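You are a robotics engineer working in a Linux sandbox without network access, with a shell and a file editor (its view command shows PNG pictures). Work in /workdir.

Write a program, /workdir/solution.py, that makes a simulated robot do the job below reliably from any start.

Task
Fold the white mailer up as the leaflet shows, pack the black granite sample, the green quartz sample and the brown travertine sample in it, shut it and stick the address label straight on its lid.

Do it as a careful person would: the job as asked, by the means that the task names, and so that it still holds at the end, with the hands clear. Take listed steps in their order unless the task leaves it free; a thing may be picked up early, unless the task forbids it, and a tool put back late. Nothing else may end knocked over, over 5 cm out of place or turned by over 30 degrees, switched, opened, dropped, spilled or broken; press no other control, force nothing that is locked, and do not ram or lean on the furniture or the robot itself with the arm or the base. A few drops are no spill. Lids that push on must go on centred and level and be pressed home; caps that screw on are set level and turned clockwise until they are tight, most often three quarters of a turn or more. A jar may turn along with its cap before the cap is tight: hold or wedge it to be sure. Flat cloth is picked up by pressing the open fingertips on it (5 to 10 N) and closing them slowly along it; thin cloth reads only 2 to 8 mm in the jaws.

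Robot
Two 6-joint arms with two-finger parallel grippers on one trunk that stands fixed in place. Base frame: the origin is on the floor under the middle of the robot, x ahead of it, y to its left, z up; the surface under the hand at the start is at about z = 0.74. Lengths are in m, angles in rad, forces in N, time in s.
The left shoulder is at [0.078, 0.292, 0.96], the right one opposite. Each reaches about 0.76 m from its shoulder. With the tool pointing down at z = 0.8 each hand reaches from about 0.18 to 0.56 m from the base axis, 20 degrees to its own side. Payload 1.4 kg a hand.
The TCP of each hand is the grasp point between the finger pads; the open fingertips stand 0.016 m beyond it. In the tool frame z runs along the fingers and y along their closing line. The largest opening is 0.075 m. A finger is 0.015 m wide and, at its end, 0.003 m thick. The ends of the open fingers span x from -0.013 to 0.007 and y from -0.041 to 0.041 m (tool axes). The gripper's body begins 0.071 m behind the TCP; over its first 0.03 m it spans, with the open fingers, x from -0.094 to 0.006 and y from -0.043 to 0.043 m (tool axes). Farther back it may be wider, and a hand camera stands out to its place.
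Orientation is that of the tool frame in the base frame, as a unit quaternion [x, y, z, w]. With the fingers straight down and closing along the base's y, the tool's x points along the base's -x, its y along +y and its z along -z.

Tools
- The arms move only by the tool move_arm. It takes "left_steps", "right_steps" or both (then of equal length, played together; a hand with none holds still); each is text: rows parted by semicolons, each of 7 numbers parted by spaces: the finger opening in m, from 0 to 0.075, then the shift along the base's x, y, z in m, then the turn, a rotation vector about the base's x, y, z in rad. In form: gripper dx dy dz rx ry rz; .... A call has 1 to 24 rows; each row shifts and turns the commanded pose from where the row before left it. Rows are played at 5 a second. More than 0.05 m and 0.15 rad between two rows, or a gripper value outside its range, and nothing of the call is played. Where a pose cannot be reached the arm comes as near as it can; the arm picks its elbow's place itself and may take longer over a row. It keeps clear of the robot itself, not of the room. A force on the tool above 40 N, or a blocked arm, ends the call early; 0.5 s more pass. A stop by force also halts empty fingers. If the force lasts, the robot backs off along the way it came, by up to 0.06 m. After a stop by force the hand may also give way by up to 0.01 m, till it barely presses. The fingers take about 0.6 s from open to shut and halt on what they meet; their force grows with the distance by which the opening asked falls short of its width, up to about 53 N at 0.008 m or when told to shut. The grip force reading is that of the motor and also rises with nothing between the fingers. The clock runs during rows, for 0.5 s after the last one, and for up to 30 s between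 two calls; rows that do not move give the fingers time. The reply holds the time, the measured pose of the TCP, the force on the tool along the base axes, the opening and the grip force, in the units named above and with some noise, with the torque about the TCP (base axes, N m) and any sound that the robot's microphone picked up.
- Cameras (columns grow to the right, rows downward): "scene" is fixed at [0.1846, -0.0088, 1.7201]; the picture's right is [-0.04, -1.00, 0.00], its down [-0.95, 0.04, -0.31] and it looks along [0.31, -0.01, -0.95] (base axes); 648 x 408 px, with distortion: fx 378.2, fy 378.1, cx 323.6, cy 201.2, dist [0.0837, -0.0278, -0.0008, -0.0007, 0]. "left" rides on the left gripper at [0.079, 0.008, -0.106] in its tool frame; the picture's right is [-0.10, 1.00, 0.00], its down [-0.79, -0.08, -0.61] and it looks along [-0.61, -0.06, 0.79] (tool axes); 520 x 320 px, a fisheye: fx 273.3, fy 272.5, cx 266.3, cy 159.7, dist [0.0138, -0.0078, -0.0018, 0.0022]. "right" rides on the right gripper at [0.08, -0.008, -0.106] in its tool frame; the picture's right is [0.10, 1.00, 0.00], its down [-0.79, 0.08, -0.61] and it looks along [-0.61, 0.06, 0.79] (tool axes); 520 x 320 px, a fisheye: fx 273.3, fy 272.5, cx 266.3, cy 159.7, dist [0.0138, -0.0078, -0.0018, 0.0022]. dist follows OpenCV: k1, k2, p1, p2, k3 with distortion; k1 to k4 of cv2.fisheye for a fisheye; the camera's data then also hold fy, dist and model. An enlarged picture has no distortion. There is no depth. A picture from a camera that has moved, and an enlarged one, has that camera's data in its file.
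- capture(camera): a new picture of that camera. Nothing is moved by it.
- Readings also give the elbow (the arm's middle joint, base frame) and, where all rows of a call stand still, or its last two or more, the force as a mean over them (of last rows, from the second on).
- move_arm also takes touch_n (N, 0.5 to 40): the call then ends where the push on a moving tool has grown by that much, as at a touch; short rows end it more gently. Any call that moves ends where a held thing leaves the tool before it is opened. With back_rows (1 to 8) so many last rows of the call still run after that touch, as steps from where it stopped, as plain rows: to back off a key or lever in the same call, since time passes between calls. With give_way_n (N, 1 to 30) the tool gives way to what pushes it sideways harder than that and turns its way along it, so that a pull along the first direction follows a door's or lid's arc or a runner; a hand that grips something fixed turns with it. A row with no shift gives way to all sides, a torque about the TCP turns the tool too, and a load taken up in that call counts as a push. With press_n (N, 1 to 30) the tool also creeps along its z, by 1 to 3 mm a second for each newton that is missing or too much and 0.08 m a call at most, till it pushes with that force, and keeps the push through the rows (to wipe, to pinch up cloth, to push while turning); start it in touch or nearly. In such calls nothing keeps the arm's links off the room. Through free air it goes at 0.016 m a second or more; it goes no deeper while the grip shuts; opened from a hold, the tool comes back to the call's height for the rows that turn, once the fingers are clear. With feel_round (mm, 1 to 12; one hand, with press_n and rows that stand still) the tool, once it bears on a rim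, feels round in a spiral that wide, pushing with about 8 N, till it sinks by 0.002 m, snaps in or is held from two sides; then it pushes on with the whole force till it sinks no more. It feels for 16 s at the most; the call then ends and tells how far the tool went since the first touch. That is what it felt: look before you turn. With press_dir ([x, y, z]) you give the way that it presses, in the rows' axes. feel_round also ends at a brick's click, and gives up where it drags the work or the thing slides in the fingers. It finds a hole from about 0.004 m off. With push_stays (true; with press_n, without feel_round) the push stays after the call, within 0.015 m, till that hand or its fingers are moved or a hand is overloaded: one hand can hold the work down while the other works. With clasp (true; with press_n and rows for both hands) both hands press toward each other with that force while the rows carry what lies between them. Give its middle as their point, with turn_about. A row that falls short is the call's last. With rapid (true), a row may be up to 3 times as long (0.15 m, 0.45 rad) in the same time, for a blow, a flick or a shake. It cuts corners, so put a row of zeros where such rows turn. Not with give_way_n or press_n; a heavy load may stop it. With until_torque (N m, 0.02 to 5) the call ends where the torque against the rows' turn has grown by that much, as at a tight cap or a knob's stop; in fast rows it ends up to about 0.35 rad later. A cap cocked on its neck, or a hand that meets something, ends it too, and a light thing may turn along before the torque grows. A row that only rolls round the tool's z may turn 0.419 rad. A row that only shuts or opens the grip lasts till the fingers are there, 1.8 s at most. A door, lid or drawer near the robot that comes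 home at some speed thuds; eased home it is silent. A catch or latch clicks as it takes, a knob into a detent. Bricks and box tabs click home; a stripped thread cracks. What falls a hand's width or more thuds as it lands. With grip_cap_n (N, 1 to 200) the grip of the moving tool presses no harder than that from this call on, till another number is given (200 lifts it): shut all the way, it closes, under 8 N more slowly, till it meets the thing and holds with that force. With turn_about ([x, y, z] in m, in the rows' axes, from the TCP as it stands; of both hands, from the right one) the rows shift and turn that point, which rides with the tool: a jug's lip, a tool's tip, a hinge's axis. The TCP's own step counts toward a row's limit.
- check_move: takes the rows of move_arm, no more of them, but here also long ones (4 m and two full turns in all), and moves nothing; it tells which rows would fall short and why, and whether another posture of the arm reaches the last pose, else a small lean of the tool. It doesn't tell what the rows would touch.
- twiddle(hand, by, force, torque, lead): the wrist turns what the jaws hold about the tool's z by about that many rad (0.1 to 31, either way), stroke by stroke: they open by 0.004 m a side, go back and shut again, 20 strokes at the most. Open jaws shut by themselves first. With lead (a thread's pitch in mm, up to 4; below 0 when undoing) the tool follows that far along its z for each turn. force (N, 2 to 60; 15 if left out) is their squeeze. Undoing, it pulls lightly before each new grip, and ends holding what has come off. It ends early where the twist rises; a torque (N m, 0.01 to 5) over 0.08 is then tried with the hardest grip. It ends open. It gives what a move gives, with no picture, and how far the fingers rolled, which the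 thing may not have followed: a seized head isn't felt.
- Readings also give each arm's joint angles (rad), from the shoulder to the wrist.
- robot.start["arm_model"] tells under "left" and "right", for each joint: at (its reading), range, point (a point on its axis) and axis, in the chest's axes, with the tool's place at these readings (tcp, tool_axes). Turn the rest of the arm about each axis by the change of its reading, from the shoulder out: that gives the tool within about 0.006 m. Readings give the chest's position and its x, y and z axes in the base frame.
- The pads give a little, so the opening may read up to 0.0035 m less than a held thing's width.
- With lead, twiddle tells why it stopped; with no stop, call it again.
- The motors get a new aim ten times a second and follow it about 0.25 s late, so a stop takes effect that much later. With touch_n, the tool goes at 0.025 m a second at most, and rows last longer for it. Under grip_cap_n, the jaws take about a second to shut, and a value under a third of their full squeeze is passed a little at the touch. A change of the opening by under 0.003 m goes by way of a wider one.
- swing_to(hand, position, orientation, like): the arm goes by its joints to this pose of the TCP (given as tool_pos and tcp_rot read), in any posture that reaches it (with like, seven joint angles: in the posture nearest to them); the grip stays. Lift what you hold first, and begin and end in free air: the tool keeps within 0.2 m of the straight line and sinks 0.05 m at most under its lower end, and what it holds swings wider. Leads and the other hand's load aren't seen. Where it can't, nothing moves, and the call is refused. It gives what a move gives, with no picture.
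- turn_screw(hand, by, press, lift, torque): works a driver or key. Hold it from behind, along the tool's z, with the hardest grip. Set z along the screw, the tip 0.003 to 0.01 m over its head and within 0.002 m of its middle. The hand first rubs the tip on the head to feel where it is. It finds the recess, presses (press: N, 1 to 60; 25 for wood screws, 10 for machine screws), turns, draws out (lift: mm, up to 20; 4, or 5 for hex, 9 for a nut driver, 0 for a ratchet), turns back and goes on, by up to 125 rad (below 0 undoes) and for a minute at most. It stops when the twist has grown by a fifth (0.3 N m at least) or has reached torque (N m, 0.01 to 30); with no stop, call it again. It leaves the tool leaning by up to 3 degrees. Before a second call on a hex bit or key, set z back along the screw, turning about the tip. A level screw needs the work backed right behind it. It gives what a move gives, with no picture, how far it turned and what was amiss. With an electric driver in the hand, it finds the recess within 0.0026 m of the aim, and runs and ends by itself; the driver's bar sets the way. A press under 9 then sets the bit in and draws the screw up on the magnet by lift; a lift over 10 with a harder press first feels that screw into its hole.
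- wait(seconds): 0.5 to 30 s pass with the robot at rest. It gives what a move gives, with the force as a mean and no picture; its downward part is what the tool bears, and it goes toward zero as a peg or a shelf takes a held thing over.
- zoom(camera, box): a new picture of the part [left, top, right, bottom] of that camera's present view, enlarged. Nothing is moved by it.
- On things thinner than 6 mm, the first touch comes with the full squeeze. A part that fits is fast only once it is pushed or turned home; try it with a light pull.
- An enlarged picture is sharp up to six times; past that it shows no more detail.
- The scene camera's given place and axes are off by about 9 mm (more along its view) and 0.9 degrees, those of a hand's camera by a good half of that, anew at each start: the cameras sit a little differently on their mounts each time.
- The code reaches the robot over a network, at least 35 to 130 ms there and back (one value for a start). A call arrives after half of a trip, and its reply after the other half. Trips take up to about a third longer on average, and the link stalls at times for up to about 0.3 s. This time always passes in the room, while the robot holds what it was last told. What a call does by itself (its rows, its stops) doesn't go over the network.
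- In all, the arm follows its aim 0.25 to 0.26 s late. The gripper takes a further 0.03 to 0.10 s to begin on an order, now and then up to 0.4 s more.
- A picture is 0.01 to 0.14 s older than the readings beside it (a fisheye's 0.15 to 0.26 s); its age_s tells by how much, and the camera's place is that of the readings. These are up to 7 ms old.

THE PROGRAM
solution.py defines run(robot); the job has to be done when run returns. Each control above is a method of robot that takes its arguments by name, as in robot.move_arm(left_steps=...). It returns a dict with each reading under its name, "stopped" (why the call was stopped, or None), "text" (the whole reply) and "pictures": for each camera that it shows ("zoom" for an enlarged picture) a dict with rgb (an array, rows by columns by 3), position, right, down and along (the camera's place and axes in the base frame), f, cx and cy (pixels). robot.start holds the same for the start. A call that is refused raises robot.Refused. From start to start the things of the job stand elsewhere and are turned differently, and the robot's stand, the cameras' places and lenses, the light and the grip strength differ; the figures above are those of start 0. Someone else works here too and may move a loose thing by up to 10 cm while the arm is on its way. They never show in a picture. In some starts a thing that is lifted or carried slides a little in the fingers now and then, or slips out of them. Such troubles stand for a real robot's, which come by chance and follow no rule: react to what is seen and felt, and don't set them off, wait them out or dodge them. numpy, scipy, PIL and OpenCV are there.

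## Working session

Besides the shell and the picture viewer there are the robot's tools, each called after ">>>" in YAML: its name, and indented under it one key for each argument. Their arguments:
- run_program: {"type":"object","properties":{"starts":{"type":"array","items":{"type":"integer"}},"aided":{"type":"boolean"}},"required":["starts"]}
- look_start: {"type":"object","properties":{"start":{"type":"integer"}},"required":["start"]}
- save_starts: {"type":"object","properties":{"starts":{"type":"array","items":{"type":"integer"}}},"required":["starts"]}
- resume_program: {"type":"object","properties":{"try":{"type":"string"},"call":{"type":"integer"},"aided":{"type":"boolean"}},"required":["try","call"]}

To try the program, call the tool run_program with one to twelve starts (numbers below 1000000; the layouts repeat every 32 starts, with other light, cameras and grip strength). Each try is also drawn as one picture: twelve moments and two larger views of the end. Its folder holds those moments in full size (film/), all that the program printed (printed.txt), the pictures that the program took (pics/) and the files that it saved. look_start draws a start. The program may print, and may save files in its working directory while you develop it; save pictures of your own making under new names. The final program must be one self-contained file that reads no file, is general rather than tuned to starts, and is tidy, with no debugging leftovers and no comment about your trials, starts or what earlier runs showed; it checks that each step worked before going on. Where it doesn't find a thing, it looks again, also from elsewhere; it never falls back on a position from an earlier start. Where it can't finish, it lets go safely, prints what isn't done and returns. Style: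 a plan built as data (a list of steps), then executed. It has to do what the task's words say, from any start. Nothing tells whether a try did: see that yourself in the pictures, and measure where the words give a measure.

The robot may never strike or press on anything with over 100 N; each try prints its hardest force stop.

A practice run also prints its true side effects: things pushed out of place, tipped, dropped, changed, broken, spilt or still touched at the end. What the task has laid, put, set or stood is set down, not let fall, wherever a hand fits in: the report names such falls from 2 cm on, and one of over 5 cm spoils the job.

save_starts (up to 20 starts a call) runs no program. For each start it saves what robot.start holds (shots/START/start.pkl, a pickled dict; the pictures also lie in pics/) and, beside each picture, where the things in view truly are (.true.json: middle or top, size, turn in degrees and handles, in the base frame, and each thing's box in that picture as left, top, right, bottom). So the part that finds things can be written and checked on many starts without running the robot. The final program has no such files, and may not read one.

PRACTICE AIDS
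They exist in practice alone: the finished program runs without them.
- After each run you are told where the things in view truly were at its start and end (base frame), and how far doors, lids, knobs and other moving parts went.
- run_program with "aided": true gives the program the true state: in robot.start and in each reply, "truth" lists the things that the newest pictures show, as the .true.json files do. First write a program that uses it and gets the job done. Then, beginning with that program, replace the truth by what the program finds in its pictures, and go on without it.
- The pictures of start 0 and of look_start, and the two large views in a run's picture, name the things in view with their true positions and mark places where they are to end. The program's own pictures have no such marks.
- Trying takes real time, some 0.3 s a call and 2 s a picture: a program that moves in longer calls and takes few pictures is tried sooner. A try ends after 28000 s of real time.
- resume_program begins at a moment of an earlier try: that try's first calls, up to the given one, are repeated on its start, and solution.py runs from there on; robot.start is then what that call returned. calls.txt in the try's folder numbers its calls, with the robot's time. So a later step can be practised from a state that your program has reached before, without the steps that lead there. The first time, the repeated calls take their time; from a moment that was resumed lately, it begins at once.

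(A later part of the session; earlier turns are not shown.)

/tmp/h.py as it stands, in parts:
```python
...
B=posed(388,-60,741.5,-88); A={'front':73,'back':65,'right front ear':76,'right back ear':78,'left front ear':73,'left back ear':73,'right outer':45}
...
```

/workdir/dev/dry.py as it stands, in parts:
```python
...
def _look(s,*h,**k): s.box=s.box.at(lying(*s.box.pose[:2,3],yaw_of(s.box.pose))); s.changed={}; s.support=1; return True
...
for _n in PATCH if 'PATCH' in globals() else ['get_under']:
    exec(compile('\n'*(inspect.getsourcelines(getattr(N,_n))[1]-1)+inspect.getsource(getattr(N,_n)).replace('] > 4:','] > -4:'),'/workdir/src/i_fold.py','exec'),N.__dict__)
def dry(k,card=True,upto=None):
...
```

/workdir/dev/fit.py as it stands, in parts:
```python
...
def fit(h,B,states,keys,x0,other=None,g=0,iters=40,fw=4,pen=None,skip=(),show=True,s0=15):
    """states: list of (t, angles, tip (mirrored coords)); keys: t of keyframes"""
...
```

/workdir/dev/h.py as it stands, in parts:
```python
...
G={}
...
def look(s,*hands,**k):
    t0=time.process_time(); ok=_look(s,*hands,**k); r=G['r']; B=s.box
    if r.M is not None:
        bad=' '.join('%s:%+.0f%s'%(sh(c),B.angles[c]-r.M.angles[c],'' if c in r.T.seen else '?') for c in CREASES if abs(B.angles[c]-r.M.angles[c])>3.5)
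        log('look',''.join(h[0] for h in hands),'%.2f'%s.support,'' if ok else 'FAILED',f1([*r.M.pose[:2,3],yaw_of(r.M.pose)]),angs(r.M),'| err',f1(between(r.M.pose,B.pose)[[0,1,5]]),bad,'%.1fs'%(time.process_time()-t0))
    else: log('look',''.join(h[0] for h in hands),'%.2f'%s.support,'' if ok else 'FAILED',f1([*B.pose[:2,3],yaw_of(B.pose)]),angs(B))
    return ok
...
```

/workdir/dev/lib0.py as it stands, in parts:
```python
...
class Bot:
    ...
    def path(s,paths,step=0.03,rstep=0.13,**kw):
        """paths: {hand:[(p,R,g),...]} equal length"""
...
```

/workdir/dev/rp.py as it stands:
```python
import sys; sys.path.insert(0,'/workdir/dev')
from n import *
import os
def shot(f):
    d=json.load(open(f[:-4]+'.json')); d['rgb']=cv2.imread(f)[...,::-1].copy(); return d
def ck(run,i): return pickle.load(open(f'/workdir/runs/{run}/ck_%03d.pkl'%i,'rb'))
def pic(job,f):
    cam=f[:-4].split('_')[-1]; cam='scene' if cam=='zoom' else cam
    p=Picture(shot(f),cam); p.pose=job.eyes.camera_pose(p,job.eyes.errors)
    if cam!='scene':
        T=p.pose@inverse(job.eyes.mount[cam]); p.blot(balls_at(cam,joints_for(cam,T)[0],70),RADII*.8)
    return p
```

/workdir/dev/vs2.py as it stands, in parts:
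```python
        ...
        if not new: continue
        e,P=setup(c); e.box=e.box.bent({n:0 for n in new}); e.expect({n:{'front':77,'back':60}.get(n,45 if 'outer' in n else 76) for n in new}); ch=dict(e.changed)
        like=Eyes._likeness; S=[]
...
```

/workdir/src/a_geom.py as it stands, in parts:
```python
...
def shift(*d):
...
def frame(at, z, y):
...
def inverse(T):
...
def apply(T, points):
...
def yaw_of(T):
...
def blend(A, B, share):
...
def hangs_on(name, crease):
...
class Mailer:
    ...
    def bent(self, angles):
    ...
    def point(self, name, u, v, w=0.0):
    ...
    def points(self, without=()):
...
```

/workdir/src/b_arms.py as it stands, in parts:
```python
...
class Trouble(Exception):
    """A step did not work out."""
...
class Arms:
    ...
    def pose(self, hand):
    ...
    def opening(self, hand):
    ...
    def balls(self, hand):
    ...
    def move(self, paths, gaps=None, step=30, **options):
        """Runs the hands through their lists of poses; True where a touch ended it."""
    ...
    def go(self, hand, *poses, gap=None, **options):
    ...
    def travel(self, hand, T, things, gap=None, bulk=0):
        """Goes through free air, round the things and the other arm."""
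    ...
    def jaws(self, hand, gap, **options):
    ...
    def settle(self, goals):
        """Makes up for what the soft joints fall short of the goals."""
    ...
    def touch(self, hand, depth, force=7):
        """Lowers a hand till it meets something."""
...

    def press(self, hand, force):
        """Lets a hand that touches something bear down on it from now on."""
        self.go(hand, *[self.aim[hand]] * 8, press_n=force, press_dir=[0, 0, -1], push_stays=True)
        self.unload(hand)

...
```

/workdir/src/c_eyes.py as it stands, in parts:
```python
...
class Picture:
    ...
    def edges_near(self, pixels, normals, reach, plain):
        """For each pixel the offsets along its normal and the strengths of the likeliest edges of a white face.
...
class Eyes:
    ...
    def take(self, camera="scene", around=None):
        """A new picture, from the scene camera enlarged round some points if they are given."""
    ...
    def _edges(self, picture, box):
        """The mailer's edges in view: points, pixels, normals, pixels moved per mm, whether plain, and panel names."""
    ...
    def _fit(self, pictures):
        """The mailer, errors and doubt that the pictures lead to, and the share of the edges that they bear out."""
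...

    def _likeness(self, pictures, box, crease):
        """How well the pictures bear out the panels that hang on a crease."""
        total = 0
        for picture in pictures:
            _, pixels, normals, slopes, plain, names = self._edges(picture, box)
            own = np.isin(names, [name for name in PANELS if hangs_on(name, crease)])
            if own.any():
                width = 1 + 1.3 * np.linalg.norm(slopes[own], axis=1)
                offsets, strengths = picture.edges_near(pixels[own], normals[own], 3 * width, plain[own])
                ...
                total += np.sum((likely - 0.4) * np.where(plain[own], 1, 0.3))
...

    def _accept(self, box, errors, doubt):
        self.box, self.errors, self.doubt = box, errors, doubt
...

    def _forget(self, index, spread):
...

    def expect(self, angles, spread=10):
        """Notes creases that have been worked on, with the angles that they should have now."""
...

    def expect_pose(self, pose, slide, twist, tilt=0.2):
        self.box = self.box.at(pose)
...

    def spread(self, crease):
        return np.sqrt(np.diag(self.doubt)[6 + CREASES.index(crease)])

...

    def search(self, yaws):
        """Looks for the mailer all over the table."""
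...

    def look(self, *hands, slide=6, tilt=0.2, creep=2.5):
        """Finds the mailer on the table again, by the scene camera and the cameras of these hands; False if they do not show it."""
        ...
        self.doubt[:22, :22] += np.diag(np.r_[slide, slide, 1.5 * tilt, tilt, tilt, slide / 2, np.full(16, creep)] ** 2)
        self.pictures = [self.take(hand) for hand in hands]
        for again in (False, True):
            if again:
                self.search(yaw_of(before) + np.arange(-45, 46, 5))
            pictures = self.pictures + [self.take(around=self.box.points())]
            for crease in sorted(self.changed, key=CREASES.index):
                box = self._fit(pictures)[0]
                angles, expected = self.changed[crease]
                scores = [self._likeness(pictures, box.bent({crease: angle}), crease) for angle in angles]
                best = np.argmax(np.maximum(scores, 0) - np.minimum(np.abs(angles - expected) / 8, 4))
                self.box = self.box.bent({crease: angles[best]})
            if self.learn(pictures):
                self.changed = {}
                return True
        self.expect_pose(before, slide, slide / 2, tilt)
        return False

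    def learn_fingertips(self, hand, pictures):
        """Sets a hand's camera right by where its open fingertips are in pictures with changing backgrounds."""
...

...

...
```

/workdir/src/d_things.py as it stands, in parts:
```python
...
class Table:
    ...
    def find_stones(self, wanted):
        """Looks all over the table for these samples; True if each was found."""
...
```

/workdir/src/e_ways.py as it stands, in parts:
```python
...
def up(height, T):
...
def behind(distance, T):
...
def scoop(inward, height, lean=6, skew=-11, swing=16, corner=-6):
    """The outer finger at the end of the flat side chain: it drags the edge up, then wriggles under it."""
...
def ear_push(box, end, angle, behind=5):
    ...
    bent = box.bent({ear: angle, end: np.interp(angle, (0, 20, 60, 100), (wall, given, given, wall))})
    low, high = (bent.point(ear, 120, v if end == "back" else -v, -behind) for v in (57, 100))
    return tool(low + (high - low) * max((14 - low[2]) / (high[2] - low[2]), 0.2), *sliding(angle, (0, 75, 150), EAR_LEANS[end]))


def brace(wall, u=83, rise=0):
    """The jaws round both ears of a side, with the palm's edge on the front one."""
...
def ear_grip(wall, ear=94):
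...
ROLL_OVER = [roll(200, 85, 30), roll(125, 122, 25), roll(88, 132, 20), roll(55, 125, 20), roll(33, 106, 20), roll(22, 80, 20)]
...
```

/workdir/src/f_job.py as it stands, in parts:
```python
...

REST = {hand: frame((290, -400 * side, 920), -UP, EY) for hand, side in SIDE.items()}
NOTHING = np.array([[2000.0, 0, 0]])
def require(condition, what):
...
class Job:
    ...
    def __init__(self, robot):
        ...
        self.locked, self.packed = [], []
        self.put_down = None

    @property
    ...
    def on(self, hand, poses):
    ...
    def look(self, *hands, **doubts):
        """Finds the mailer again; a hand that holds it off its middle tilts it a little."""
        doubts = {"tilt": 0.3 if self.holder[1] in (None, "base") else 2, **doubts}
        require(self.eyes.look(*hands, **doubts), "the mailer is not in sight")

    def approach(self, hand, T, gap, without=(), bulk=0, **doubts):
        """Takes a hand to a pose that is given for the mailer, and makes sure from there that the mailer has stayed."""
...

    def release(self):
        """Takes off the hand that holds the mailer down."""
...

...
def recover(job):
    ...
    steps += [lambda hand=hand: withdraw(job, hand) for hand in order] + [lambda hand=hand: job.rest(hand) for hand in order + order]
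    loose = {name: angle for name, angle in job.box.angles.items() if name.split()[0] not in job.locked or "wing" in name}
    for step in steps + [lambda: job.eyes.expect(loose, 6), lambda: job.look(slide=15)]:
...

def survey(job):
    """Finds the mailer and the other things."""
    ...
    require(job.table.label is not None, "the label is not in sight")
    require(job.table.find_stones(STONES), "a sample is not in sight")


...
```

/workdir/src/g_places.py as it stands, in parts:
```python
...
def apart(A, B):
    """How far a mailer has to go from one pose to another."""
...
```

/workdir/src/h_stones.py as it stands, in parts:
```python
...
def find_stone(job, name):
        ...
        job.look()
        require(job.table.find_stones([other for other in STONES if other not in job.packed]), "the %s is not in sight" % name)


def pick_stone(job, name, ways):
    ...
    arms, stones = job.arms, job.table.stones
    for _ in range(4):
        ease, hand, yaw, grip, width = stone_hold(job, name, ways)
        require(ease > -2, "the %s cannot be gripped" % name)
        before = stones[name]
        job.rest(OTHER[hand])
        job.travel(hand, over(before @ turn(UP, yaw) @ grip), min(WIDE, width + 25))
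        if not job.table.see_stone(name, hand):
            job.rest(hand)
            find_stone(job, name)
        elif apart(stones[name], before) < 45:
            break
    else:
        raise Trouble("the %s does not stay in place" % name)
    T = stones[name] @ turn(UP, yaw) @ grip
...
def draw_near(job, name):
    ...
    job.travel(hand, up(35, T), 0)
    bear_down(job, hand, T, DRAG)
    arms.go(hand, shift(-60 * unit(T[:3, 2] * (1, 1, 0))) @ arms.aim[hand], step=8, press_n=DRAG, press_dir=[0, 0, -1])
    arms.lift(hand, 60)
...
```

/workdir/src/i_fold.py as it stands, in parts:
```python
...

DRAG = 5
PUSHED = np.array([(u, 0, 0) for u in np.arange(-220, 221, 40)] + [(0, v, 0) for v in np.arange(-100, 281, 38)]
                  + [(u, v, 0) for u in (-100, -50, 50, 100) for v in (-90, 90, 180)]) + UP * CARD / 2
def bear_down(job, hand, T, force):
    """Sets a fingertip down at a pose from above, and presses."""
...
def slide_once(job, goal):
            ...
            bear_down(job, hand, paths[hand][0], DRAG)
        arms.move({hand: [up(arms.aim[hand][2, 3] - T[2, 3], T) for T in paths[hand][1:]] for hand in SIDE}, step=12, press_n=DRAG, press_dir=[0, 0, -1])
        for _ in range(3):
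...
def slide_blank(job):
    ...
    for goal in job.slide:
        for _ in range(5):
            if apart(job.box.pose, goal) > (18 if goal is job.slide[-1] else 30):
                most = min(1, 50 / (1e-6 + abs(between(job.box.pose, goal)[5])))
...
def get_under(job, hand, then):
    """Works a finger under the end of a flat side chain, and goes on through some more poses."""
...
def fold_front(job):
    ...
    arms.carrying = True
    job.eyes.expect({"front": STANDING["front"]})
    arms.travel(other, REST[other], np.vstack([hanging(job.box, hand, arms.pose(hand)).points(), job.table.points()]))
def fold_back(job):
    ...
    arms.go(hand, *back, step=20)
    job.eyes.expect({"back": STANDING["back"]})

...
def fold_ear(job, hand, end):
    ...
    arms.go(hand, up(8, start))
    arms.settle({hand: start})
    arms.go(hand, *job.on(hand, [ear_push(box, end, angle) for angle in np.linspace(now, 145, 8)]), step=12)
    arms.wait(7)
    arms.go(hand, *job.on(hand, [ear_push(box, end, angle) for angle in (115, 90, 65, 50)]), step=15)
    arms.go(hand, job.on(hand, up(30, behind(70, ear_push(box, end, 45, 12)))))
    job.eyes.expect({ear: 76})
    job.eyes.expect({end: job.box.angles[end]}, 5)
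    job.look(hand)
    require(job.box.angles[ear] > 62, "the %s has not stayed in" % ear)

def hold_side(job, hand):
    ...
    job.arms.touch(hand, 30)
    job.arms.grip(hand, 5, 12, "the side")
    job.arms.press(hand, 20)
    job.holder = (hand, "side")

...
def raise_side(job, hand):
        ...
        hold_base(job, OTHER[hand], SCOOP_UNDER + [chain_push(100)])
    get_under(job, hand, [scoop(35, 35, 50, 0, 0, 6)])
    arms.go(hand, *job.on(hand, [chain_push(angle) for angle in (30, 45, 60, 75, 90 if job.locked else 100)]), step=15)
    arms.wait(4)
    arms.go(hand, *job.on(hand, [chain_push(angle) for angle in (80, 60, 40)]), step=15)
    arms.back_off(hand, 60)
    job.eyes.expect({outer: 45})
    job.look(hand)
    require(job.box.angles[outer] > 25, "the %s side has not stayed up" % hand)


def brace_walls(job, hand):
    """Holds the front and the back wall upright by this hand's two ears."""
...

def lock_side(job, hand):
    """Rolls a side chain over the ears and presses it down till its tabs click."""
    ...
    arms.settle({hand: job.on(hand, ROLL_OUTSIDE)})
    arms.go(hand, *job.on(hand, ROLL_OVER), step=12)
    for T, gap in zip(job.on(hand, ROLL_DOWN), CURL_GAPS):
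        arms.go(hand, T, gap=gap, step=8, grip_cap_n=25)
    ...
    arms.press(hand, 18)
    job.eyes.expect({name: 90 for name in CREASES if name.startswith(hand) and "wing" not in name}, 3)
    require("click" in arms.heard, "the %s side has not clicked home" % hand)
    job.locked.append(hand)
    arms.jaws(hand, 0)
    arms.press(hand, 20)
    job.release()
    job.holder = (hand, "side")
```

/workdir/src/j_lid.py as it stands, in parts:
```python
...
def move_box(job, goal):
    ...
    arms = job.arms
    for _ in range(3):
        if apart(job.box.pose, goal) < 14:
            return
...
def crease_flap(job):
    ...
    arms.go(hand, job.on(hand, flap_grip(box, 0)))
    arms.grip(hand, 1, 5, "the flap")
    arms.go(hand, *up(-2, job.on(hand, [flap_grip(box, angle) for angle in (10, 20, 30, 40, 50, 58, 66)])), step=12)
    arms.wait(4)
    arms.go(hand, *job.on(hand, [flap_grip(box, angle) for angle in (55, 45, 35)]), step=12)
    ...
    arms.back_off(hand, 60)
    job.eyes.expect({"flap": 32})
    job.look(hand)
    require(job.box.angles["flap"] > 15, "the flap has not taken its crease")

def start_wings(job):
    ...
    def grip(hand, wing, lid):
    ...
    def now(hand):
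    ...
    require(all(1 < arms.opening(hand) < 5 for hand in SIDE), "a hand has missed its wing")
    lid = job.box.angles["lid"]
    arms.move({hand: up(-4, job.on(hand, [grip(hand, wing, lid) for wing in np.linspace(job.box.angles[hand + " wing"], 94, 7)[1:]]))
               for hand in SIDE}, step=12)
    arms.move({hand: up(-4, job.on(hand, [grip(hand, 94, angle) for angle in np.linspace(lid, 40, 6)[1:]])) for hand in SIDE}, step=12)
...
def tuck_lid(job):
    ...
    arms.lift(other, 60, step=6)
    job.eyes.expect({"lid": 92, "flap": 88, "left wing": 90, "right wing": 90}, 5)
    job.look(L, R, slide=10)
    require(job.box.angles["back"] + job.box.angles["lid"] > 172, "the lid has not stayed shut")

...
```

View /tmp/w.png

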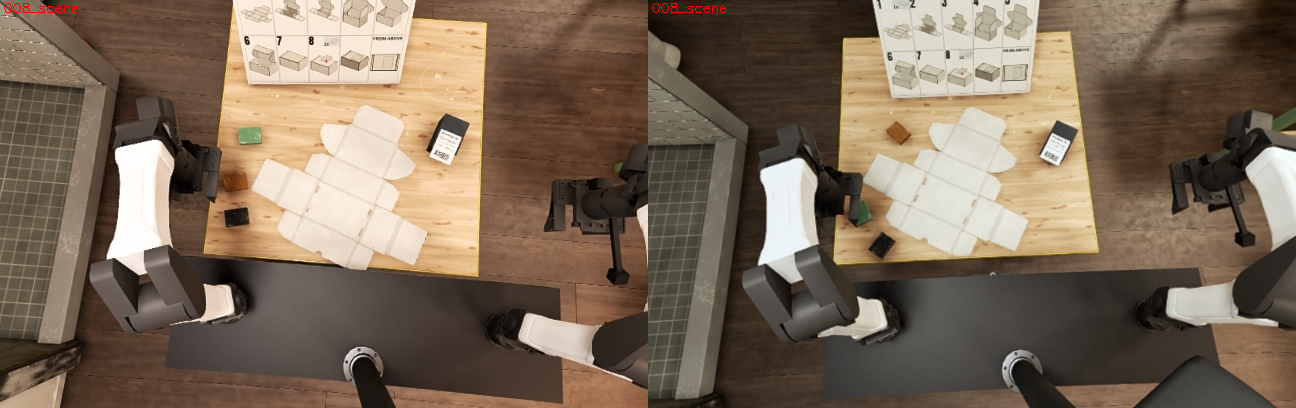

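```bash
cd /workdir; python3 - <<'EOF'
def edit(p,*pairs):
    p='/workdir/'+p; s=open(p).read()
    for a,b in pairs:
        if isinstance(a,tuple):
            i=s.index(a[0]); j=s.index(a[1],i) if a[1] else len(s); s=s[:i]+b+s[j:]
        else:
            assert s.count(a)==1,(p,a,s.count(a)); s=s.replace(a,b)
    open(p,'w').write(s)
open('/workdir/dev/ed.py','w').write('''def edit(p,*pairs):
    p='/workdir/'+p; s=open(p).read()
    for a,b in pairs:
        if isinstance(a,tuple):
            i=s.index(a[0]); j=s.index(a[1],i) if a[1] else len(s); s=s[:i]+b+s[j:]
        else:
            assert s.count(a)==1,(p,a,s.count(a)); s=s.replace(a,b)
    open(p,'w').write(s)
''')
edit('src/c_eyes.py',
(('    def _likeness','    def _accept'),'''    def _likeness(self, pictures, box, panels):
        """How well the pictures bear out some of the panels."""
        total = 0
        for picture in pictures:
            _, pixels, normals, slopes, plain, names = self._edges(picture, box)
            own = np.isin(names, panels)
            if own.any():
                width = 1 + 1.3 * np.linalg.norm(slopes[own], axis=1)
                offsets, strengths = picture.edges_near(pixels[own], normals[own], 3 * width, plain[own])
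                likely = (strengths * np.exp(-0.5 * (offsets / width[:, None]) ** 2)).max(1)
                total += np.sum((likely - 0.4) * np.where(plain[own], 1, 0.3))
        return total

    def _scan(self):
        """Like _fit for the hands' pictures and a new one, after trying out the angles of the creases that were worked on."""
        pictures = self.pictures + [self.take(around=self.box.points())]
        left = sorted(self.changed, key=CREASES.index)
        while left:
            crease, box = left.pop(0), self._fit(pictures)[0]
            angles, expected = self.changed[crease]
            panels = [name for name in PANELS if hangs_on(name, crease) and not any(hangs_on(name, other) for other in left)]
            scores = [self._likeness(pictures, box.bent({crease: angle}), panels) for angle in angles]
            self.box = self.box.bent({crease: angles[np.argmax(np.maximum(scores, 0) - np.minimum(np.abs(angles - expected) / 8, 4))]})
        return self._fit(pictures)

'''),
(('    def expect(self','    def expect_pose'),'''    def expect(self, angles, spread=10, or_as_before=False):
        """Notes the angles that creases should have now."""
        for crease, angle in angles.items():
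            self._forget(6 + CREASES.index(crease), spread)
            if or_as_before:
                low, high = sorted((angle, self.box.angles[crease]))
                self.changed[crease] = np.arange(max(low - 15, -10), min(high + 25, 96 if crease in ENDS else 180), 2.5), angle
        self.box = self.box.bent(angles)

'''),
(('    def spread(self','    def search'),''),
(('        self.pictures = [self.take(hand) for hand in hands]','    def learn_fingertips'),'''        self.pictures = [self.take(hand) for hand in hands]
        prior = self.box, self.errors, self.doubt.copy()
        found = self._scan()
        if found[-1] < 0.58:
            self.search(yaw_of(before) + np.arange(-45, 46, 5))
            found = max(found, self._scan(), key=lambda fit: fit[-1] + 0.05 * (fit is found))
        self.support = found[-1]
        if self.support < 0.42:
            self._accept(*prior)
            return False
        self._accept(*found[:-1])
        self.changed = {}
        return True

'''))
edit('src/e_ways.py',
('bent.point(ear, 120, v','bent.point(ear, 116, v'),
('max((14 - low[2]) / (high[2] - low[2]), 0.2)','max((15 - low[2]) / (high[2] - low[2]), 0.26)'))
edit('src/f_job.py',
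('REST = {hand: frame((290, -400 * side, 920), -UP, EY) for hand, side in SIDE.items()}','REST = {hand: frame((280, -440 * side, 920), -UP, EY) for hand, side in SIDE.items()}'),
('        self.put_down = None\n','        self.put_down, self.bending = None, {}\n'),
(('    loose = {name: angle','        try:'),'''    job.eyes.expect(job.bending, or_as_before=True)
    job.bending = {}
    for step in steps + [lambda: job.look(slide=15, creep=5)]:
'''),
('''    def release(self):''','''    def check_bend(self, *hands, **doubts):
        """Looks how far the creases that were being bent have stayed bent."""
        self.eyes.expect(self.bending, or_as_before=True)
        self.bending = {}
        self.look(*hands, **doubts)

    def release(self):'''),
('''def survey(job):''','''def find_stones(job):
    """Looks all over the table for the samples, if need be with the hands farther aside."""
    wanted = [name for name in STONES if name not in job.packed]
    if not job.table.find_stones(wanted):
        for hand, side in SIDE.items():
            job.travel(hand, shift(-60, -85 * side, 30) @ REST[hand], 0)
        require(job.table.find_stones(wanted), "a sample is not in sight")


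def survey(job):'''),
('    require(job.table.find_stones(STONES), "a sample is not in sight")\n','    find_stones(job)\n'))
edit('src/h_stones.py',
('''        require(job.table.find_stones([other for other in STONES if other not in job.packed]), "the %s is not in sight" % name)
''','        find_stones(job)\n'),
('bear_down(job, hand, T, DRAG)','bear_down(job, hand, T, 6)'),('step=8, press_n=DRAG,','step=8, press_n=6,'))
edit('src/i_fold.py',
('DRAG = 5\n','DRAG, UPRIGHT = 11, 86.5\n'),
(('        arms.move({hand: [up(arms.aim[hand][2, 3] - T[2, 3], T)','    return True'),'''        for _ in range(4):
            steps = [blend(job.box.pose, goal, share) @ inverse(job.box.pose) for share in (0.25, 0.5, 0.75, 1)]
            tips = {hand: arms.pose(hand)[:3, 3] for hand in SIDE}
            arms.move({hand: [shift(apply(step, tip) - tip) @ arms.aim[hand] for step in steps] for hand, tip in tips.items()},
                      step=12, press_n=DRAG, press_dir=[0, 0, -1], push_stays=True)
            job.eyes.expect_pose(goal, 15, 5)
            job.look(creep=0)
            if apart(job.box.pose, goal) < 10:
                break
        eased = {hand: shift((arms.pose(hand) - arms.aim[hand])[:3, 3] * (1, 1, 0)) @ arms.aim[hand] for hand in SIDE}
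        arms.move({hand: [up(6, eased[hand]), up(80, eased[hand])] for hand in SIDE})
        job.look(L, R, creep=0)
'''),
('        for _ in range(5):\n            if apart(job.box.pose, goal) > (18','        for _ in range(3):\n            if apart(job.box.pose, goal) > (18'),
('''    job.eyes.expect({"front": STANDING["front"]})''','''    job.eyes.expect({"front": STANDING["front"]}, or_as_before=True)'''),
('''    job.eyes.expect({"back": STANDING["back"]})''','''    job.eyes.expect({"back": STANDING["back"]}, or_as_before=True)'''),
('''    arms.settle({hand: start})
''','''    arms.settle({hand: start})
    job.bending = {ear: 80}
'''),
('''    job.eyes.expect({ear: 76})
    job.eyes.expect({end: job.box.angles[end]}, 5)
    job.look(hand)
''','''    job.eyes.expect({end: job.box.angles[end]}, 5)
    job.check_bend(hand)
'''),
('''    job.arms.grip(hand, 5, 12, "the side")
    job.arms.press(hand, 20)
''','''    job.arms.press(hand, 16)
    job.arms.grip(hand, 5, 12, "the side")
'''),
('''    get_under(job, hand, [scoop(35, 35, 50, 0, 0, 6)])
''','''    get_under(job, hand, [scoop(35, 35, 50, 0, 0, 6)])
    job.bending = {outer: 46}
'''),
('''    job.eyes.expect({outer: 45})
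    job.look(hand)
''','''    job.check_bend(hand)
'''),
(('def brace_walls','def lock_side'),'''def lean_on_ear(job, hand):
    """Straddles both ears of a side and bears on the front one with the palm, so that the front wall goes with the hand."""
    arms = job.arms
    job.release()
    job.approach(hand, brace(job.box.angles["front"], 86, 75), 36)
    front = job.box.angles["front"]
    arms.go(hand, job.on(hand, brace(front, 86, 15)), step=15)
    arms.settle({hand: job.on(hand, brace(front, 86, 13))})
    job.holder = (hand, "loose")
    require(arms.touch(hand, 35), "the %s hand does not find the front ear" % hand)
    arms.press(hand, 10, job.box.pose[:3, :3] @ (-3 * SIDE[hand], max(0, 74 - front), 0))
    job.eyes.expect({"front": 84, hand + " front ear": 88}, 5)


def brace_walls(job, hand):
    """Sets the front and the back wall nearly upright and holds them so by this hand's two ears."""
    arms, other = job.arms, OTHER[hand]

    def off(end):
        return UPRIGHT - job.box.angles[end]

    lean_on_ear(job, hand)
    for _ in range(3):
        job.approach(other, up(60, ear_grip(job.box.angles["back"], 84)), 32)
        told, lag = job.box.angles["back"], 2.5
        arms.go(other, job.on(other, ear_grip(told, (job.box.angles[other + " back ear"] + 90) / 2)), step=12)
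        arms.go(other, *[job.on(other, ear_grip(told))] * 4, gap=0, grip_cap_n=200)
        require(1 < arms.opening(other) < 5, "the %s hand has missed the back ear" % other)
        for _ in range(5):
            if abs(off("front")) > 1.3:
                arms.press(hand, 10, job.box.pose[:3, 1] * off("front") * 1.1)
            if abs(off("back")) > 1.3:
                angles = np.linspace(told, min(told + off("back") + lag, 100), 4)[1:]
                arms.go(other, *job.on(other, [ear_grip(angle) for angle in angles]), step=6)
                told, lag = angles[-1], 0
            job.eyes.expect({**dict.fromkeys(ENDS, UPRIGHT), other + " back ear": 90, other + " front ear": 87}, 3)
            job.look(slide=3)
            if max(abs(off(end)) for end in ENDS) < 1.8:
                break
        arms.jaws(hand, 0)
        arms.jaws(other, 22)
        arms.go(other, behind(30, arms.aim[other]), up(60, behind(50, arms.aim[other])))
        job.eyes.expect({hand + " back ear": 90, other + " back ear": 86}, 3)
        job.look(other, slide=3)
        if max(abs(off(end)) for end in ENDS) < 3.5:
            return
        arms.go(hand, *[arms.aim[hand]] * 3, gap=36)
        arms.press(hand, 10)
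        job.eyes.expect({"back": 66}, 6, or_as_before=True)
    raise Trouble("the walls do not stay upright")


'''),
('''    arms.go(hand, *job.on(hand, ROLL_OVER), step=12)
''','''    job.bending = {hand + " outer": 55, hand + " inner": 90}
    arms.go(hand, *job.on(hand, ROLL_OVER), step=12)
'''),
(('''    job.eyes.expect({name: 90 for name in CREASES if name.startswith(hand)''',None),'''    require("click" in arms.heard, "the %s side has not clicked home" % hand)
    job.bending = {}
    job.eyes.expect({name: 90 for name in CREASES if name.startswith(hand) and "wing" not in name}, 3)
    job.locked.append(hand)
    arms.jaws(hand, 0)
    job.release()
    job.holder = (hand, "side")
'''))
edit('src/b_arms.py',
('''    def press(self, hand, force):
        """Lets a hand that touches something bear down on it from now on."""
        self.go(hand, *[self.aim[hand]] * 8,''','''    def press(self, hand, force, drag=np.zeros(3)):
        """Lets a hand that touches something bear down on it from now on."""
        self.go(hand, *[shift(drag * min(row / 4, 1)) @ self.aim[hand] for row in range(8)],'''))
edit('src/j_lid.py',
('''    arms.grip(hand, 1, 5, "the flap")
''','''    arms.grip(hand, 1, 5, "the flap")
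    job.bending = {"flap": 32}
'''),
('''    job.eyes.expect({"flap": 32})
    job.look(hand)
''','''    job.check_bend(hand)
'''),
('''    lid = job.box.angles["lid"]
''','''    lid = job.box.angles["lid"]
    job.bending = {"lid": 30, "flap": 45, "left wing": 60, "right wing": 60}
'''),
('''    job.eyes.expect({"lid": 92, "flap": 88, "left wing": 90, "right wing": 90}, 5)
    job.look(L, R, slide=10)
''','''    job.bending = {"lid": 92}
    job.eyes.expect({"flap": 88}, 5)
    job.check_bend(L, R, slide=10)
'''))
edit('dev/h.py',
("    t0=time.process_time(); ok=_look(s,*hands,**k); r=G['r']; B=s.box\n","""    t0=time.process_time(); pre=dict(box=s.box,errors=s.errors.copy(),doubt=s.doubt.astype(np.float32),changed=dict(s.changed),mount=s.mount,hands=hands,k=k,balls={h:s.arms.balls(h) for h in SIDE},n0=G['r'].n)
    ok=_look(s,*hands,**k); r=G['r']; B=s.box
    if r.M is not None and B.angles['front']>20: pickle.dump({**pre,'n':r.n,'M':r.M,'seen':r.T.seen,'got':B},open('looks.pkl','ab'))
"""),
("abs(B.angles[c]-r.M.angles[c])>3.5)","abs(B.angles[c]-r.M.angles[c])>(1.5 if c in ENDS else 4.5))"))
EOF
grep -n "learn\b\|\.learn(\|\.spread(" src/*.py dev/dry.py; cat dev/dry.py
```

```text
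from lays import *
import n as N, traceback, inspect
PROF=np.array([[0,-6,2.5],[10,-17,5],[20,-27,7],[35,-42,13],[50,-62,21],[58,-88,25],[70,-94,28]],float)
def _fp():
    out=[]
    for d in np.arange(0,70.1,3.5):
        xb=np.interp(d,PROF[:,0],PROF[:,1]); t=np.interp(d,PROF[:,0],PROF[:,2])
        for x in np.linspace(xb,6,max(2,int((6-xb)/6)+1)): out+=[[x,0,-d],[x,t,-d]]
    return np.array(out)
def _bx(x,y,z,step=8):
    P=np.stack(np.meshgrid(*[np.linspace(*r,max(2,int((r[1]-r[0])/step)+1)) for r in (x,y,z)]),-1).reshape(-1,3)
    return P[np.any([np.isclose(P[:,i],r[0])|np.isclose(P[:,i],r[1]) for i,r in enumerate((x,y,z))],0)]
FP=_fp(); BODY=np.vstack([_bx((-94,6),(-43,43),(-117,-87)),_bx((-14,80),(-13,13),(-140,-130)),_bx((72,100),(-21,21),(-144,-118))])
def hpts(g): f=FP+[0,g/2,0]; return np.vstack([f,f*[1,-1,1],BODY])
def card_clear(box,P,skip=()):
    best=(99,'',0)
    for n,p in PANELS.items():
        if n in skip: continue
        Q=apply(inverse(box.panel(n)),P); c=np.array(p[3],float); s=np.roll(c,-1,0)-c; nr=np.c_[s[:,1],-s[:,0]]/np.linalg.norm(s,axis=1)[:,None]
        d=np.hypot(np.maximum((Q[:,:2]@nr.T-(c*nr).sum(1)).max(1),0),np.maximum(np.abs(Q[:,2])-1.5,0)); i=d.argmin()
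        if d[i]<best[0]: best=(d[i],sh(n),i)
    return best
def path_clear(box,poses,g,skip=(),n=8):
    H=hpts(g); best=(99,'',[0])
    for A,B in zip(poses,poses[1:] if len(poses)>1 else poses):
        for t in np.linspace(0,1,n):
            d,w,i=card_clear(box,apply(blend(A,B,t),H),skip)
            if d<best[0]: best=(d,w,H[i])
    return best
class Fake:
    Refused=RuntimeError
    def __init__(s,job): s.job=job; s.T={h:REST[h]@shift(0,0,-TIP) for h in SIDE}; s.g={h:75. for h in SIDE}; s.t=0; s.rec=[]; s.n=0
    def rep(s,stop=None):
        d={'stopped':stop,'text':'click','time_s':s.t}
        for h in SIDE: d.update({h+'_tool_pos':s.T[h][:3,3]/1000,h+'_tcp_rot':Rotation.from_matrix(s.T[h][:3,:3]).as_quat(),h+'_opening':max(s.g[h],2.2)/1000,h+'_wrist_force':[0,0,0]})
        return d
    def wait(s,seconds): s.t+=seconds; return s.rep()
    def move_arm(s,**k):
        rows={h:np.array([[float(x) for x in r.split()] for r in k[h+'_steps'].split(';')]) for h in SIDE if h+'_steps' in k}; job=s.job; s.n+=1
        fr=[f for f in inspect.stack(0) if '/src/' in f.filename and not f.filename.endswith(('b_arms.py','f_job.py'))]
        via='travel' if any(f.function=='travel' for f in inspect.stack(0)) else ''
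        where='%s:%d'%(fr[0].function,fr[0].lineno) if fr else 'x'; n=len(next(iter(rows.values()))); s.t+=n*.2+.6
        if 'touch_n' in k:
            for h in rows: rows[h]=rows[h][:1].copy(); rows[h][0,1:4]=unit(rows[h][0,1:4])*(.007 if 'side' in where else .022 if 'pick' in where else .012)
            n=1
        res={h:dict(spare=99,card=(99,''),thing=99,arm=99,chest=99) for h in rows}; tree=cKDTree(job.table.points())
        for i in range(n):
            for h in rows:
                r=rows[h][i]; assert np.linalg.norm(r[1:4])<=.05 and np.linalg.norm(r[4:])<=.15 and 0<=r[0]<=.075,(where,r)
                s.g[h]=r[0]*1000; s.T[h]=nudge(np.r_[r[1:4]*1000,np.degrees(r[4:])],s.T[h][:3,3])@s.T[h]
            B={h:balls_at(h,joints_for(h,s.T[h]@shift(0,0,TIP))[0],s.g[h]) for h in SIDE}
            for h in rows:
                T=s.T[h]@shift(0,0,TIP); R_=res[h]; P=apply(T,hpts(s.g[h]))
                R_['spare']=min(R_['spare'],joints_for(h,T)[1]); R_['card']=min(R_['card'],card_clear(job.box,P)[:2]) if s.card and not job.arms.carrying else R_['card']
                R_['thing']=min(R_['thing'],tree.query(P[::3])[0].min(),(tree.query(B[h][-14:])[0]-RADII[-14:]).min()); R_['chest']=min(R_['chest'],np.maximum(P[:,0]-CHEST_X,P[:,2]-CHEST_Z).min())
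                R_['arm']=min(R_['arm'],(np.linalg.norm(B[L][:,None]-B[R],axis=-1)-RADII-RADII[:,None]).min())
        for h in rows: s.rec.append((s.step,where+via[:1],h,res[h]))
        return s.rep('touch' if 'touch_n' in k else None)
def _look(s,*h,**k): s.box=s.box.at(lying(*s.box.pose[:2,3],yaw_of(s.box.pose))); s.changed={}; s.support=1; return True
Eyes.look=_look; Table.see_stone=lambda *a:True; Table.see_label=lambda *a:True; Table.label_waits=lambda *a:False; Table.find_stones=lambda *a:True
Arms.grip=lambda s,h,*a: s.jaws(h,0)
for _n in PATCH if 'PATCH' in globals() else ['get_under']:
    exec(compile('\n'*(inspect.getsourcelines(getattr(N,_n))[1]-1)+inspect.getsource(getattr(N,_n)).replace('] > 4:','] > -4:'),'/workdir/src/i_fold.py','exec'),N.__dict__)
def dry(k,card=True,upto=None):
    job=layout(k); r=Fake(job); r.card=card; job.arms.robot=job.eyes.robot=r; bad=None
    for i,(f,*a) in [(i*10+j,x) for i,p in enumerate(PLAN) for j,x in enumerate(p[2])][4:upto]:
        r.step=i
        try: f(job,*a)
        except Exception as e: bad=(i,repr(e),['%s:%d'%(f.name,f.lineno) for f in traceback.extract_tb(e.__traceback__)[1:]]); break
    return job,r,bad
if __name__=='__main__':
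    card=sys.argv[1]=='c'
    for k in map(int,sys.argv[2:]):
        t0=time.time(); job,r,bad=dry(k,card); print('==',k,job.carrier[0],job.tucker[0],'calls',r.n,'t %.0f'%r.t,'cpu %.0f'%(time.time()-t0),bad or '')
        agg={}
        for st,w,h,x in r.rec:
            fl=[('%s%.0f'%(n,x[n])) for n,lim in (('spare',3),('thing',6),('arm',12),('chest',0)) if x[n]<lim and not (n=='thing' and ('stone' in w or 'label' in w))]+(['%s%.0f'%x['card'][::-1]] if x['card'][0]<5 else [])
            if fl: agg.setdefault(st,{})[w.replace('_','')+h[0].upper()]=','.join(fl)
        for st in agg: print('  ',st,*['%s=%s'%x for x in agg[st].items()])
```

```bash
cd /workdir; python3 - <<'EOF'
import sys; sys.path.insert(0,'dev')
from ed import edit
edit('src/f_job.py',('0.3 if self.holder[1] in (None, "base") else 2','2 if self.holder[1] == "side" else 0.3'))
EOF
cd dev; (python3 dry.py n 7 > /tmp/a0 2>&1 & python3 dry.py n 2 > /tmp/a1 2>&1; wait); cat /tmp/a0 /tmp/a1 | cut -c1-260; sed -i "s/e.expect({n:{'front':77,'back':60}.get(n,45 if 'outer' in n else 76) for n in new})/e.expect({n:{'front':77,'back':60}.get(n,45 if 'outer' in n else 80) for n in new},or_as_before=True)/" vs2.py; timeout 60 python3 vs2.py 1 | cut -c1-400; cat ../solution.py
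```

```text
== 7 r l calls 357 t 721 cpu 26 
   103 tucklid:92L=arm7 tucklid:92R=arm7
== 2 r l calls 354 t 709 cpu 29 
   34 setdown:169R=thing6
   103 tucklid:92L=arm7 tucklid:92R=arm7
t1 122 1 0.92 front=77+0 back=61+0 true 63 other -27 | t1 143 1 0.74 LFE=82+1 true 34 other -1 | t1 156 1 0.79 LBE=82+1 true 59 other -5 | t1 179 1 0.65 RFE=44-0 true 21 other -2 | t1 216 1 0.65 RBE=82+1 true 39 other -10 | t1 233 1 0.48 RO=48+0 true 15 other -48 | 
12 208 1 0.79 front=78-0 back=61-0 true 30 other -26 | 12 229 1 0.56 LFE=80+1 true 31 other 4 | 12 242 1 0.65 LBE=82+1 true 51 other -5 | 12 265 1 0.56 RFE=44+2 true 6 other -1 | 

t4 221 1 0.89 front=79+0 back=62+0 true 36 other -10 | t4 242 1 0.73 LFE=74+1 true 24 other -5 | t4 255 1 0.77 LBE=83+1 true 44 other -5 | t4 278 1 0.62 RFE=81+1 true 22 other -11 | t4 291 1 0.69 RBE=80+1 true 35 other -6 | t4 308 1 0.53 RO=48-1 true 30 other -18 | 
t7 256 1 0.94 front=76+1 back=61-1 true 35 other -26 | t7 277 1 0.65 LFE=82+1 true 7 other 8 | 
import sys; sys.path.insert(0,'/workdir/dev')
from h import *
run=runner(PLAN,tries=2)
```

>>> run_program:
  starts: [32,33,34,35,37,38,39,40,41,43,45,46]
  aided: true

```text
start 32: the program ran to its end; ended at 640 s after 373 calls; force stops 0; side effects: sample quartz on the floor; sample box right side is still touched; sample box right inner is still touched; sample box right roll is still touched; picture: runs/095_start32/film.png
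truly, at the start (base frame, m): white mailer middle [0.411, -0.019, 0.741], turned -103.0 degrees; black granite sample middle [0.384, 0.251, 0.748], turned 6.0 degrees; white mailer inside top [0.415, -0.02, 0.743], turned -103.0 degrees; green quartz sample middle [0.552, 0.275, 0.748], turned 57.0 degrees; brown travertine sample middle [0.618, 0.159, 0.748], turned -125.0 degrees; address label middle [0.633, -0.259, 0.8], turned -121.0 degrees; white mailer right front ear middle [0.301, -0.101, 0.741], turned to -0.0 degrees (shut 90.0, open 0.0); white mailer front wall middle [0.322, 0.001, 0.741], turned to -0.0 degrees (shut 90.0, open 0.0); white mailer left front ear middle [0.346, 0.102, 0.741], turned to -0.0 degrees (shut 90.0, open 0.0); white mailer right outer wall middle [0.385, -0.137, 0.741], turned to -0.0 degrees (shut 90.0, open 0.0); white mailer left inner wall middle [0.455, 0.178, 0.741], turned to 0.0 degrees (shut 90.0, open 0.0); white mailer left wall top middle [0.447, 0.139, 0.741], turned to 0.0 degrees (shut 90.0, open 0.0); white mailer right wall top middle [0.376, -0.177, 0.741], turned to 0.0 degrees (shut 90.0, open 0.0); white mailer left outer wall middle [0.438, 0.099, 0.741], turned to -0.0 degrees (shut 90.0, open 0.0); white mailer right inner wall middle [0.368, -0.216, 0.741], turned to 0.0 degrees (shut 90.0, open 0.0); white mailer right back ear middle [0.477, -0.14, 0.741], turned to 0.0 degrees (shut 90.0, open 0.0)
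truly, at the end (base frame, m): white mailer middle [0.422, 0.062, 0.744], turned -87.0 degrees; black granite sample middle [0.637, 0.24, 0.748], turned 84.0 degrees; white mailer inside top [0.426, 0.062, 0.746], turned -87.0 degrees; green quartz sample middle [0.388, 0.509, 0.008], turned 1.0 degrees; brown travertine sample middle [0.618, 0.159, 0.748], turned -125.0 degrees; address label middle [0.633, -0.259, 0.8], turned -121.0 degrees; white mailer right outer wall middle [0.426, -0.023, 0.78], turned to 90.0 degrees (shut 90.0, open 0.0); white mailer right inner wall middle [0.426, -0.016, 0.78], turned to 88.3 degrees (shut 90.0, open 0.0); white mailer right front ear middle [0.393, -0.021, 0.78], turned to 89.5 degrees (shut 90.0, open 0.0); white mailer right back ear middle [0.459, -0.018, 0.78], turned to 89.5 degrees (shut 90.0, open 0.0); white mailer left inner wall middle [0.411, 0.263, 0.749], turned to 0.1 degrees (shut 90.0, open 0.0); white mailer left wall top middle [0.414, 0.223, 0.749], turned to -0.1 degrees (shut 90.0, open 0.0); white mailer right wall top middle [0.426, -0.02, 0.817], turned to 92.1 degrees (shut 90.0, open 0.0); white mailer left outer wall middle [0.416, 0.182, 0.748], turned to -0.5 degrees (shut 90.0, open 0.0); white mailer front wall middle [0.365, 0.057, 0.781], turned to 84.6 degrees (shut 90.0, open 0.0); white mailer back wall middle [0.479, 0.063, 0.782], turned to 85.8 degrees (shut 90.0, open 0.0)
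truly, parts that move: white mailer right front ear turns from 90 (shut) to 0 (open) degrees: -0 at the start, -1.5 to 137.7 on the way, 89.5 at the end; white mailer front wall turns from 90 (shut) to 0 (open) degrees: -0 at the start, -0.6 to 131.8 on the way, 84.6 at the end; white mailer left front ear turns from 90 (shut) to 0 (open) degrees: -0 at the start, -0 to 161.8 on the way, 96.7 at the end; white mailer right outer wall turns from 90 (shut) to 0 (open) degrees: -0 at the start, -5.6 to 92.1 on the way, 90 at the end; white mailer left inner wall turns from 90 (shut) to 0 (open) degrees: 0 at the start, -0.4 to 1.3 on the way, 0.1 at the end; white mailer left wall top turns from 90 (shut) to 0 (open) degrees: 0 at the start, -0.3 to 1.3 on the way, -0.1 at the end; white mailer right wall top turns from 90 (shut) to 0 (open) degrees: 0 at the start, -11.5 to 98.5 on the way, 92.1 at the end; white mailer left outer wall turns from 90 (shut) to 0 (open) degrees: -0 at the start, -1.8 to 0.7 on the way, -0.5 at the end

start 33: the program ran to its end; ended at 237 s after 137 calls; force stops 0; side effects: none; picture: runs/095_start33/film.png
truly, at the start (base frame, m): white mailer middle [0.44, -0.08, 0.741], turned -91.0 degrees; black granite sample middle [0.38, 0.201, 0.748], turned -114.0 degrees; white mailer inside top [0.444, -0.08, 0.743], turned -91.0 degrees; green quartz sample middle [0.598, 0.092, 0.748], turned 153.0 degrees; brown travertine sample middle [0.731, 0.086, 0.748], turned -79.0 degrees; address label middle [0.581, -0.359, 0.8], turned -109.0 degrees; white mailer right front ear middle [0.348, -0.182, 0.741], turned to -0.0 degrees (shut 90.0, open 0.0); white mailer right outer wall middle [0.438, -0.201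, 0.741], turned to -0.0 degrees (shut 90.0, open 0.0); white mailer right wall top middle [0.437, -0.242, 0.741], turned to 0.0 degrees (shut 90.0, open 0.0); white mailer right inner wall middle [0.436, -0.282, 0.741], turned to 0.0 degrees (shut 90.0, open 0.0); white mailer front wall middle [0.349, -0.078, 0.741], turned to -0.0 degrees (shut 90.0, open 0.0); white mailer right back ear middle [0.528, -0.186, 0.741], turned to 0.0 degrees (shut 90.0, open 0.0); white mailer back wall middle [0.532, -0.082, 0.741], turned to -0.0 degrees (shut 90.0, open 0.0); white mailer left front ear middle [0.352, 0.026, 0.741], turned to -0.0 degrees (shut 90.0, open 0.0); white mailer left outer wall middle [0.442, 0.041, 0.741], turned to -0.0 degrees (shut 90.0, open 0.0); white mailer right lid wing middle [0.619, -0.183, 0.741], turned to 0.0 degrees (shut 90.0, open 0.0)
truly, at the end (base frame, m): white mailer middle [0.436, -0.038, 0.786], turned -89.0 degrees; black granite sample middle [0.612, 0.22, 0.748], turned -95.0 degrees; white mailer inside top [0.44, -0.038, 0.783], turned -89.0 degrees; green quartz sample middle [0.614, 0.095, 0.748], turned 167.0 degrees; brown travertine sample middle [0.731, 0.086, 0.748], turned -79.0 degrees; address label middle [0.581, -0.359, 0.8], turned -109.0 degrees; white mailer right inner wall middle [0.441, -0.24, 0.787], turned to 1.0 degrees (shut 90.0, open 0.0); white mailer right wall top middle [0.439, -0.2, 0.786], turned to 1.0 degrees (shut 90.0, open 0.0); white mailer right front ear middle [0.429, -0.142, 0.856], turned to 0.2 degrees (shut 90.0, open 0.0)
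truly, parts that move: white mailer right front ear turns from 90 (shut) to 0 (open) degrees: -0 at the start, -0 to 0.4 on the way, 0.2 at the end; white mailer right outer wall turns from 90 (shut) to 0 (open) degrees: -0 at the start, -0 to 0.7 on the way, 0.5 at the end; white mailer right wall top turns from 90 (shut) to 0 (open) degrees: 0 at the start, 0 to 1.3 on the way, 1 at the end; white mailer right inner wall turns from 90 (shut) to 0 (open) degrees: 0 at the start, 0 to 1.3 on the way, 1 at the end; white mailer front wall turns from 90 (shut) to 0 (open) degrees: -0 at the start, -0 to 131.9 on the way, 76.9 at the end; white mailer right back ear turns from 90 (shut) to 0 (open) degrees: 0 at the start, 0 to 0.1 on the way, 0.1 at the end; white mailer back wall turns from 90 (shut) to 0 (open) degrees: -0 at the start, -0.7 to 127.2 on the way, 61 at the end; white mailer left front ear turns from 90 (shut) to 0 (open) degrees: -0 at the start, -0 to -0 on the way, 0 at the end

start 34: the program ran to its end; ended at 292 s after 201 calls; force stops 0; side effects: none; picture: runs/095_start34/film.png
truly, at the start (base frame, m): white mailer middle [0.311, 0.075, 0.741], turned -110.0 degrees; black granite sample middle [0.271, 0.342, 0.748], turned -167.0 degrees; white mailer inside top [0.315, 0.074, 0.743], turned -110.0 degrees; green quartz sample middle [0.495, 0.332, 0.748], turned -171.0 degrees; brown travertine sample middle [0.365, 0.357, 0.748], turned 14.0 degrees; address label middle [0.493, -0.184, 0.8], turned -110.0 degrees; white mailer right outer wall middle [0.27, -0.038, 0.741], turned to -0.0 degrees (shut 90.0, open 0.0); white mailer right front ear middle [0.191, 0.009, 0.741], turned to -0.0 degrees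 (shut 90.0, open 0.0); white mailer right wall top middle [0.256, -0.077, 0.741], turned to 0.0 degrees (shut 90.0, open 0.0); white mailer front wall middle [0.226, 0.107, 0.741], turned to -0.0 degrees (shut 90.0, open 0.0); white mailer right back ear middle [0.36, -0.053, 0.741], turned to 0.0 degrees (shut 90.0, open 0.0); white mailer right inner wall middle [0.242, -0.114, 0.741], turned to 0.0 degrees (shut 90.0, open 0.0); white mailer back wall middle [0.397, 0.044, 0.741], turned to -0.0 degrees (shut 90.0, open 0.0); white mailer left front ear middle [0.263, 0.204, 0.741], turned to -0.0 degrees (shut 90.0, open 0.0); white mailer left outer wall middle [0.353, 0.189, 0.741], turned to -0.0 degrees (shut 90.0, open 0.0); white mailer right lid wing middle [0.447, -0.081, 0.741], turned to 0.0 degrees (shut 90.0, open 0.0)
truly, at the end (base frame, m): white mailer middle [0.367, 0.147, 0.744], turned -90.0 degrees; black granite sample middle [0.582, 0.327, 0.748], turned 95.0 degrees; white mailer inside top [0.371, 0.147, 0.746], turned -90.0 degrees; brown travertine sample middle [0.257, -0.254, 0.748], turned 18.0 degrees; address label middle [0.493, -0.184, 0.8], turned -110.0 degrees; white mailer left inner wall middle [0.367, 0.349, 0.744], turned to 0.9 degrees (shut 90.0, open 0.0); white mailer left wall top middle [0.367, 0.309, 0.744], turned to 0.8 degrees (shut 90.0, open 0.0); white mailer left front ear middle [0.277, 0.251, 0.742], turned to 0.1 degrees (shut 90.0, open 0.0); white mailer left outer wall middle [0.367, 0.268, 0.744], turned to -0.7 degrees (shut 90.0, open 0.0); white mailer left back ear middle [0.457, 0.251, 0.748], turned to 0.1 degrees (shut 90.0, open 0.0); white mailer front wall middle [0.276, 0.147, 0.742],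 turned to 0.5 degrees (shut 90.0, open 0.0)
truly, parts that move: white mailer right outer wall turns from 90 (shut) to 0 (open) degrees: -0 at the start, -1.5 to 0.1 on the way, -1.5 at the end; white mailer right front ear turns from 90 (shut) to 0 (open) degrees: -0 at the start, -0 to 0.6 on the way, 0.6 at the end; white mailer right wall top turns from 90 (shut) to 0 (open) degrees: 0 at the start, 0 to 0 on the way, 0 at the end; white mailer front wall turns from 90 (shut) to 0 (open) degrees: -0 at the start, -0 to 0.5 on the way, 0.5 at the end; white mailer right back ear turns from 90 (shut) to 0 (open) degrees: 0 at the start, 0 to 1.3 on the way, 1.3 at the end; white mailer right inner wall turns from 90 (shut) to 0 (open) degrees: 0 at the start, 0 to 0.9 on the way, 0.9 at the end; white mailer back wall turns from 90 (shut) to 0 (open) degrees: -0 at the start, -0.6 to 5.3 on the way, 1.8 at the end; white mailer left front ear turns from 90 (shut) to 0 (open) degrees: -0 at the start, -0 to 0.1 on the way, 0.1 at the end

start 35: the program ran to its end; ended at 501 s after 300 calls; force stops 0; side effects: sample box left back ear is still touched; sample box right inner is still touched; sample box left front ear is still touched; sample box right roll is still touched; picture: runs/095_start35/film.png
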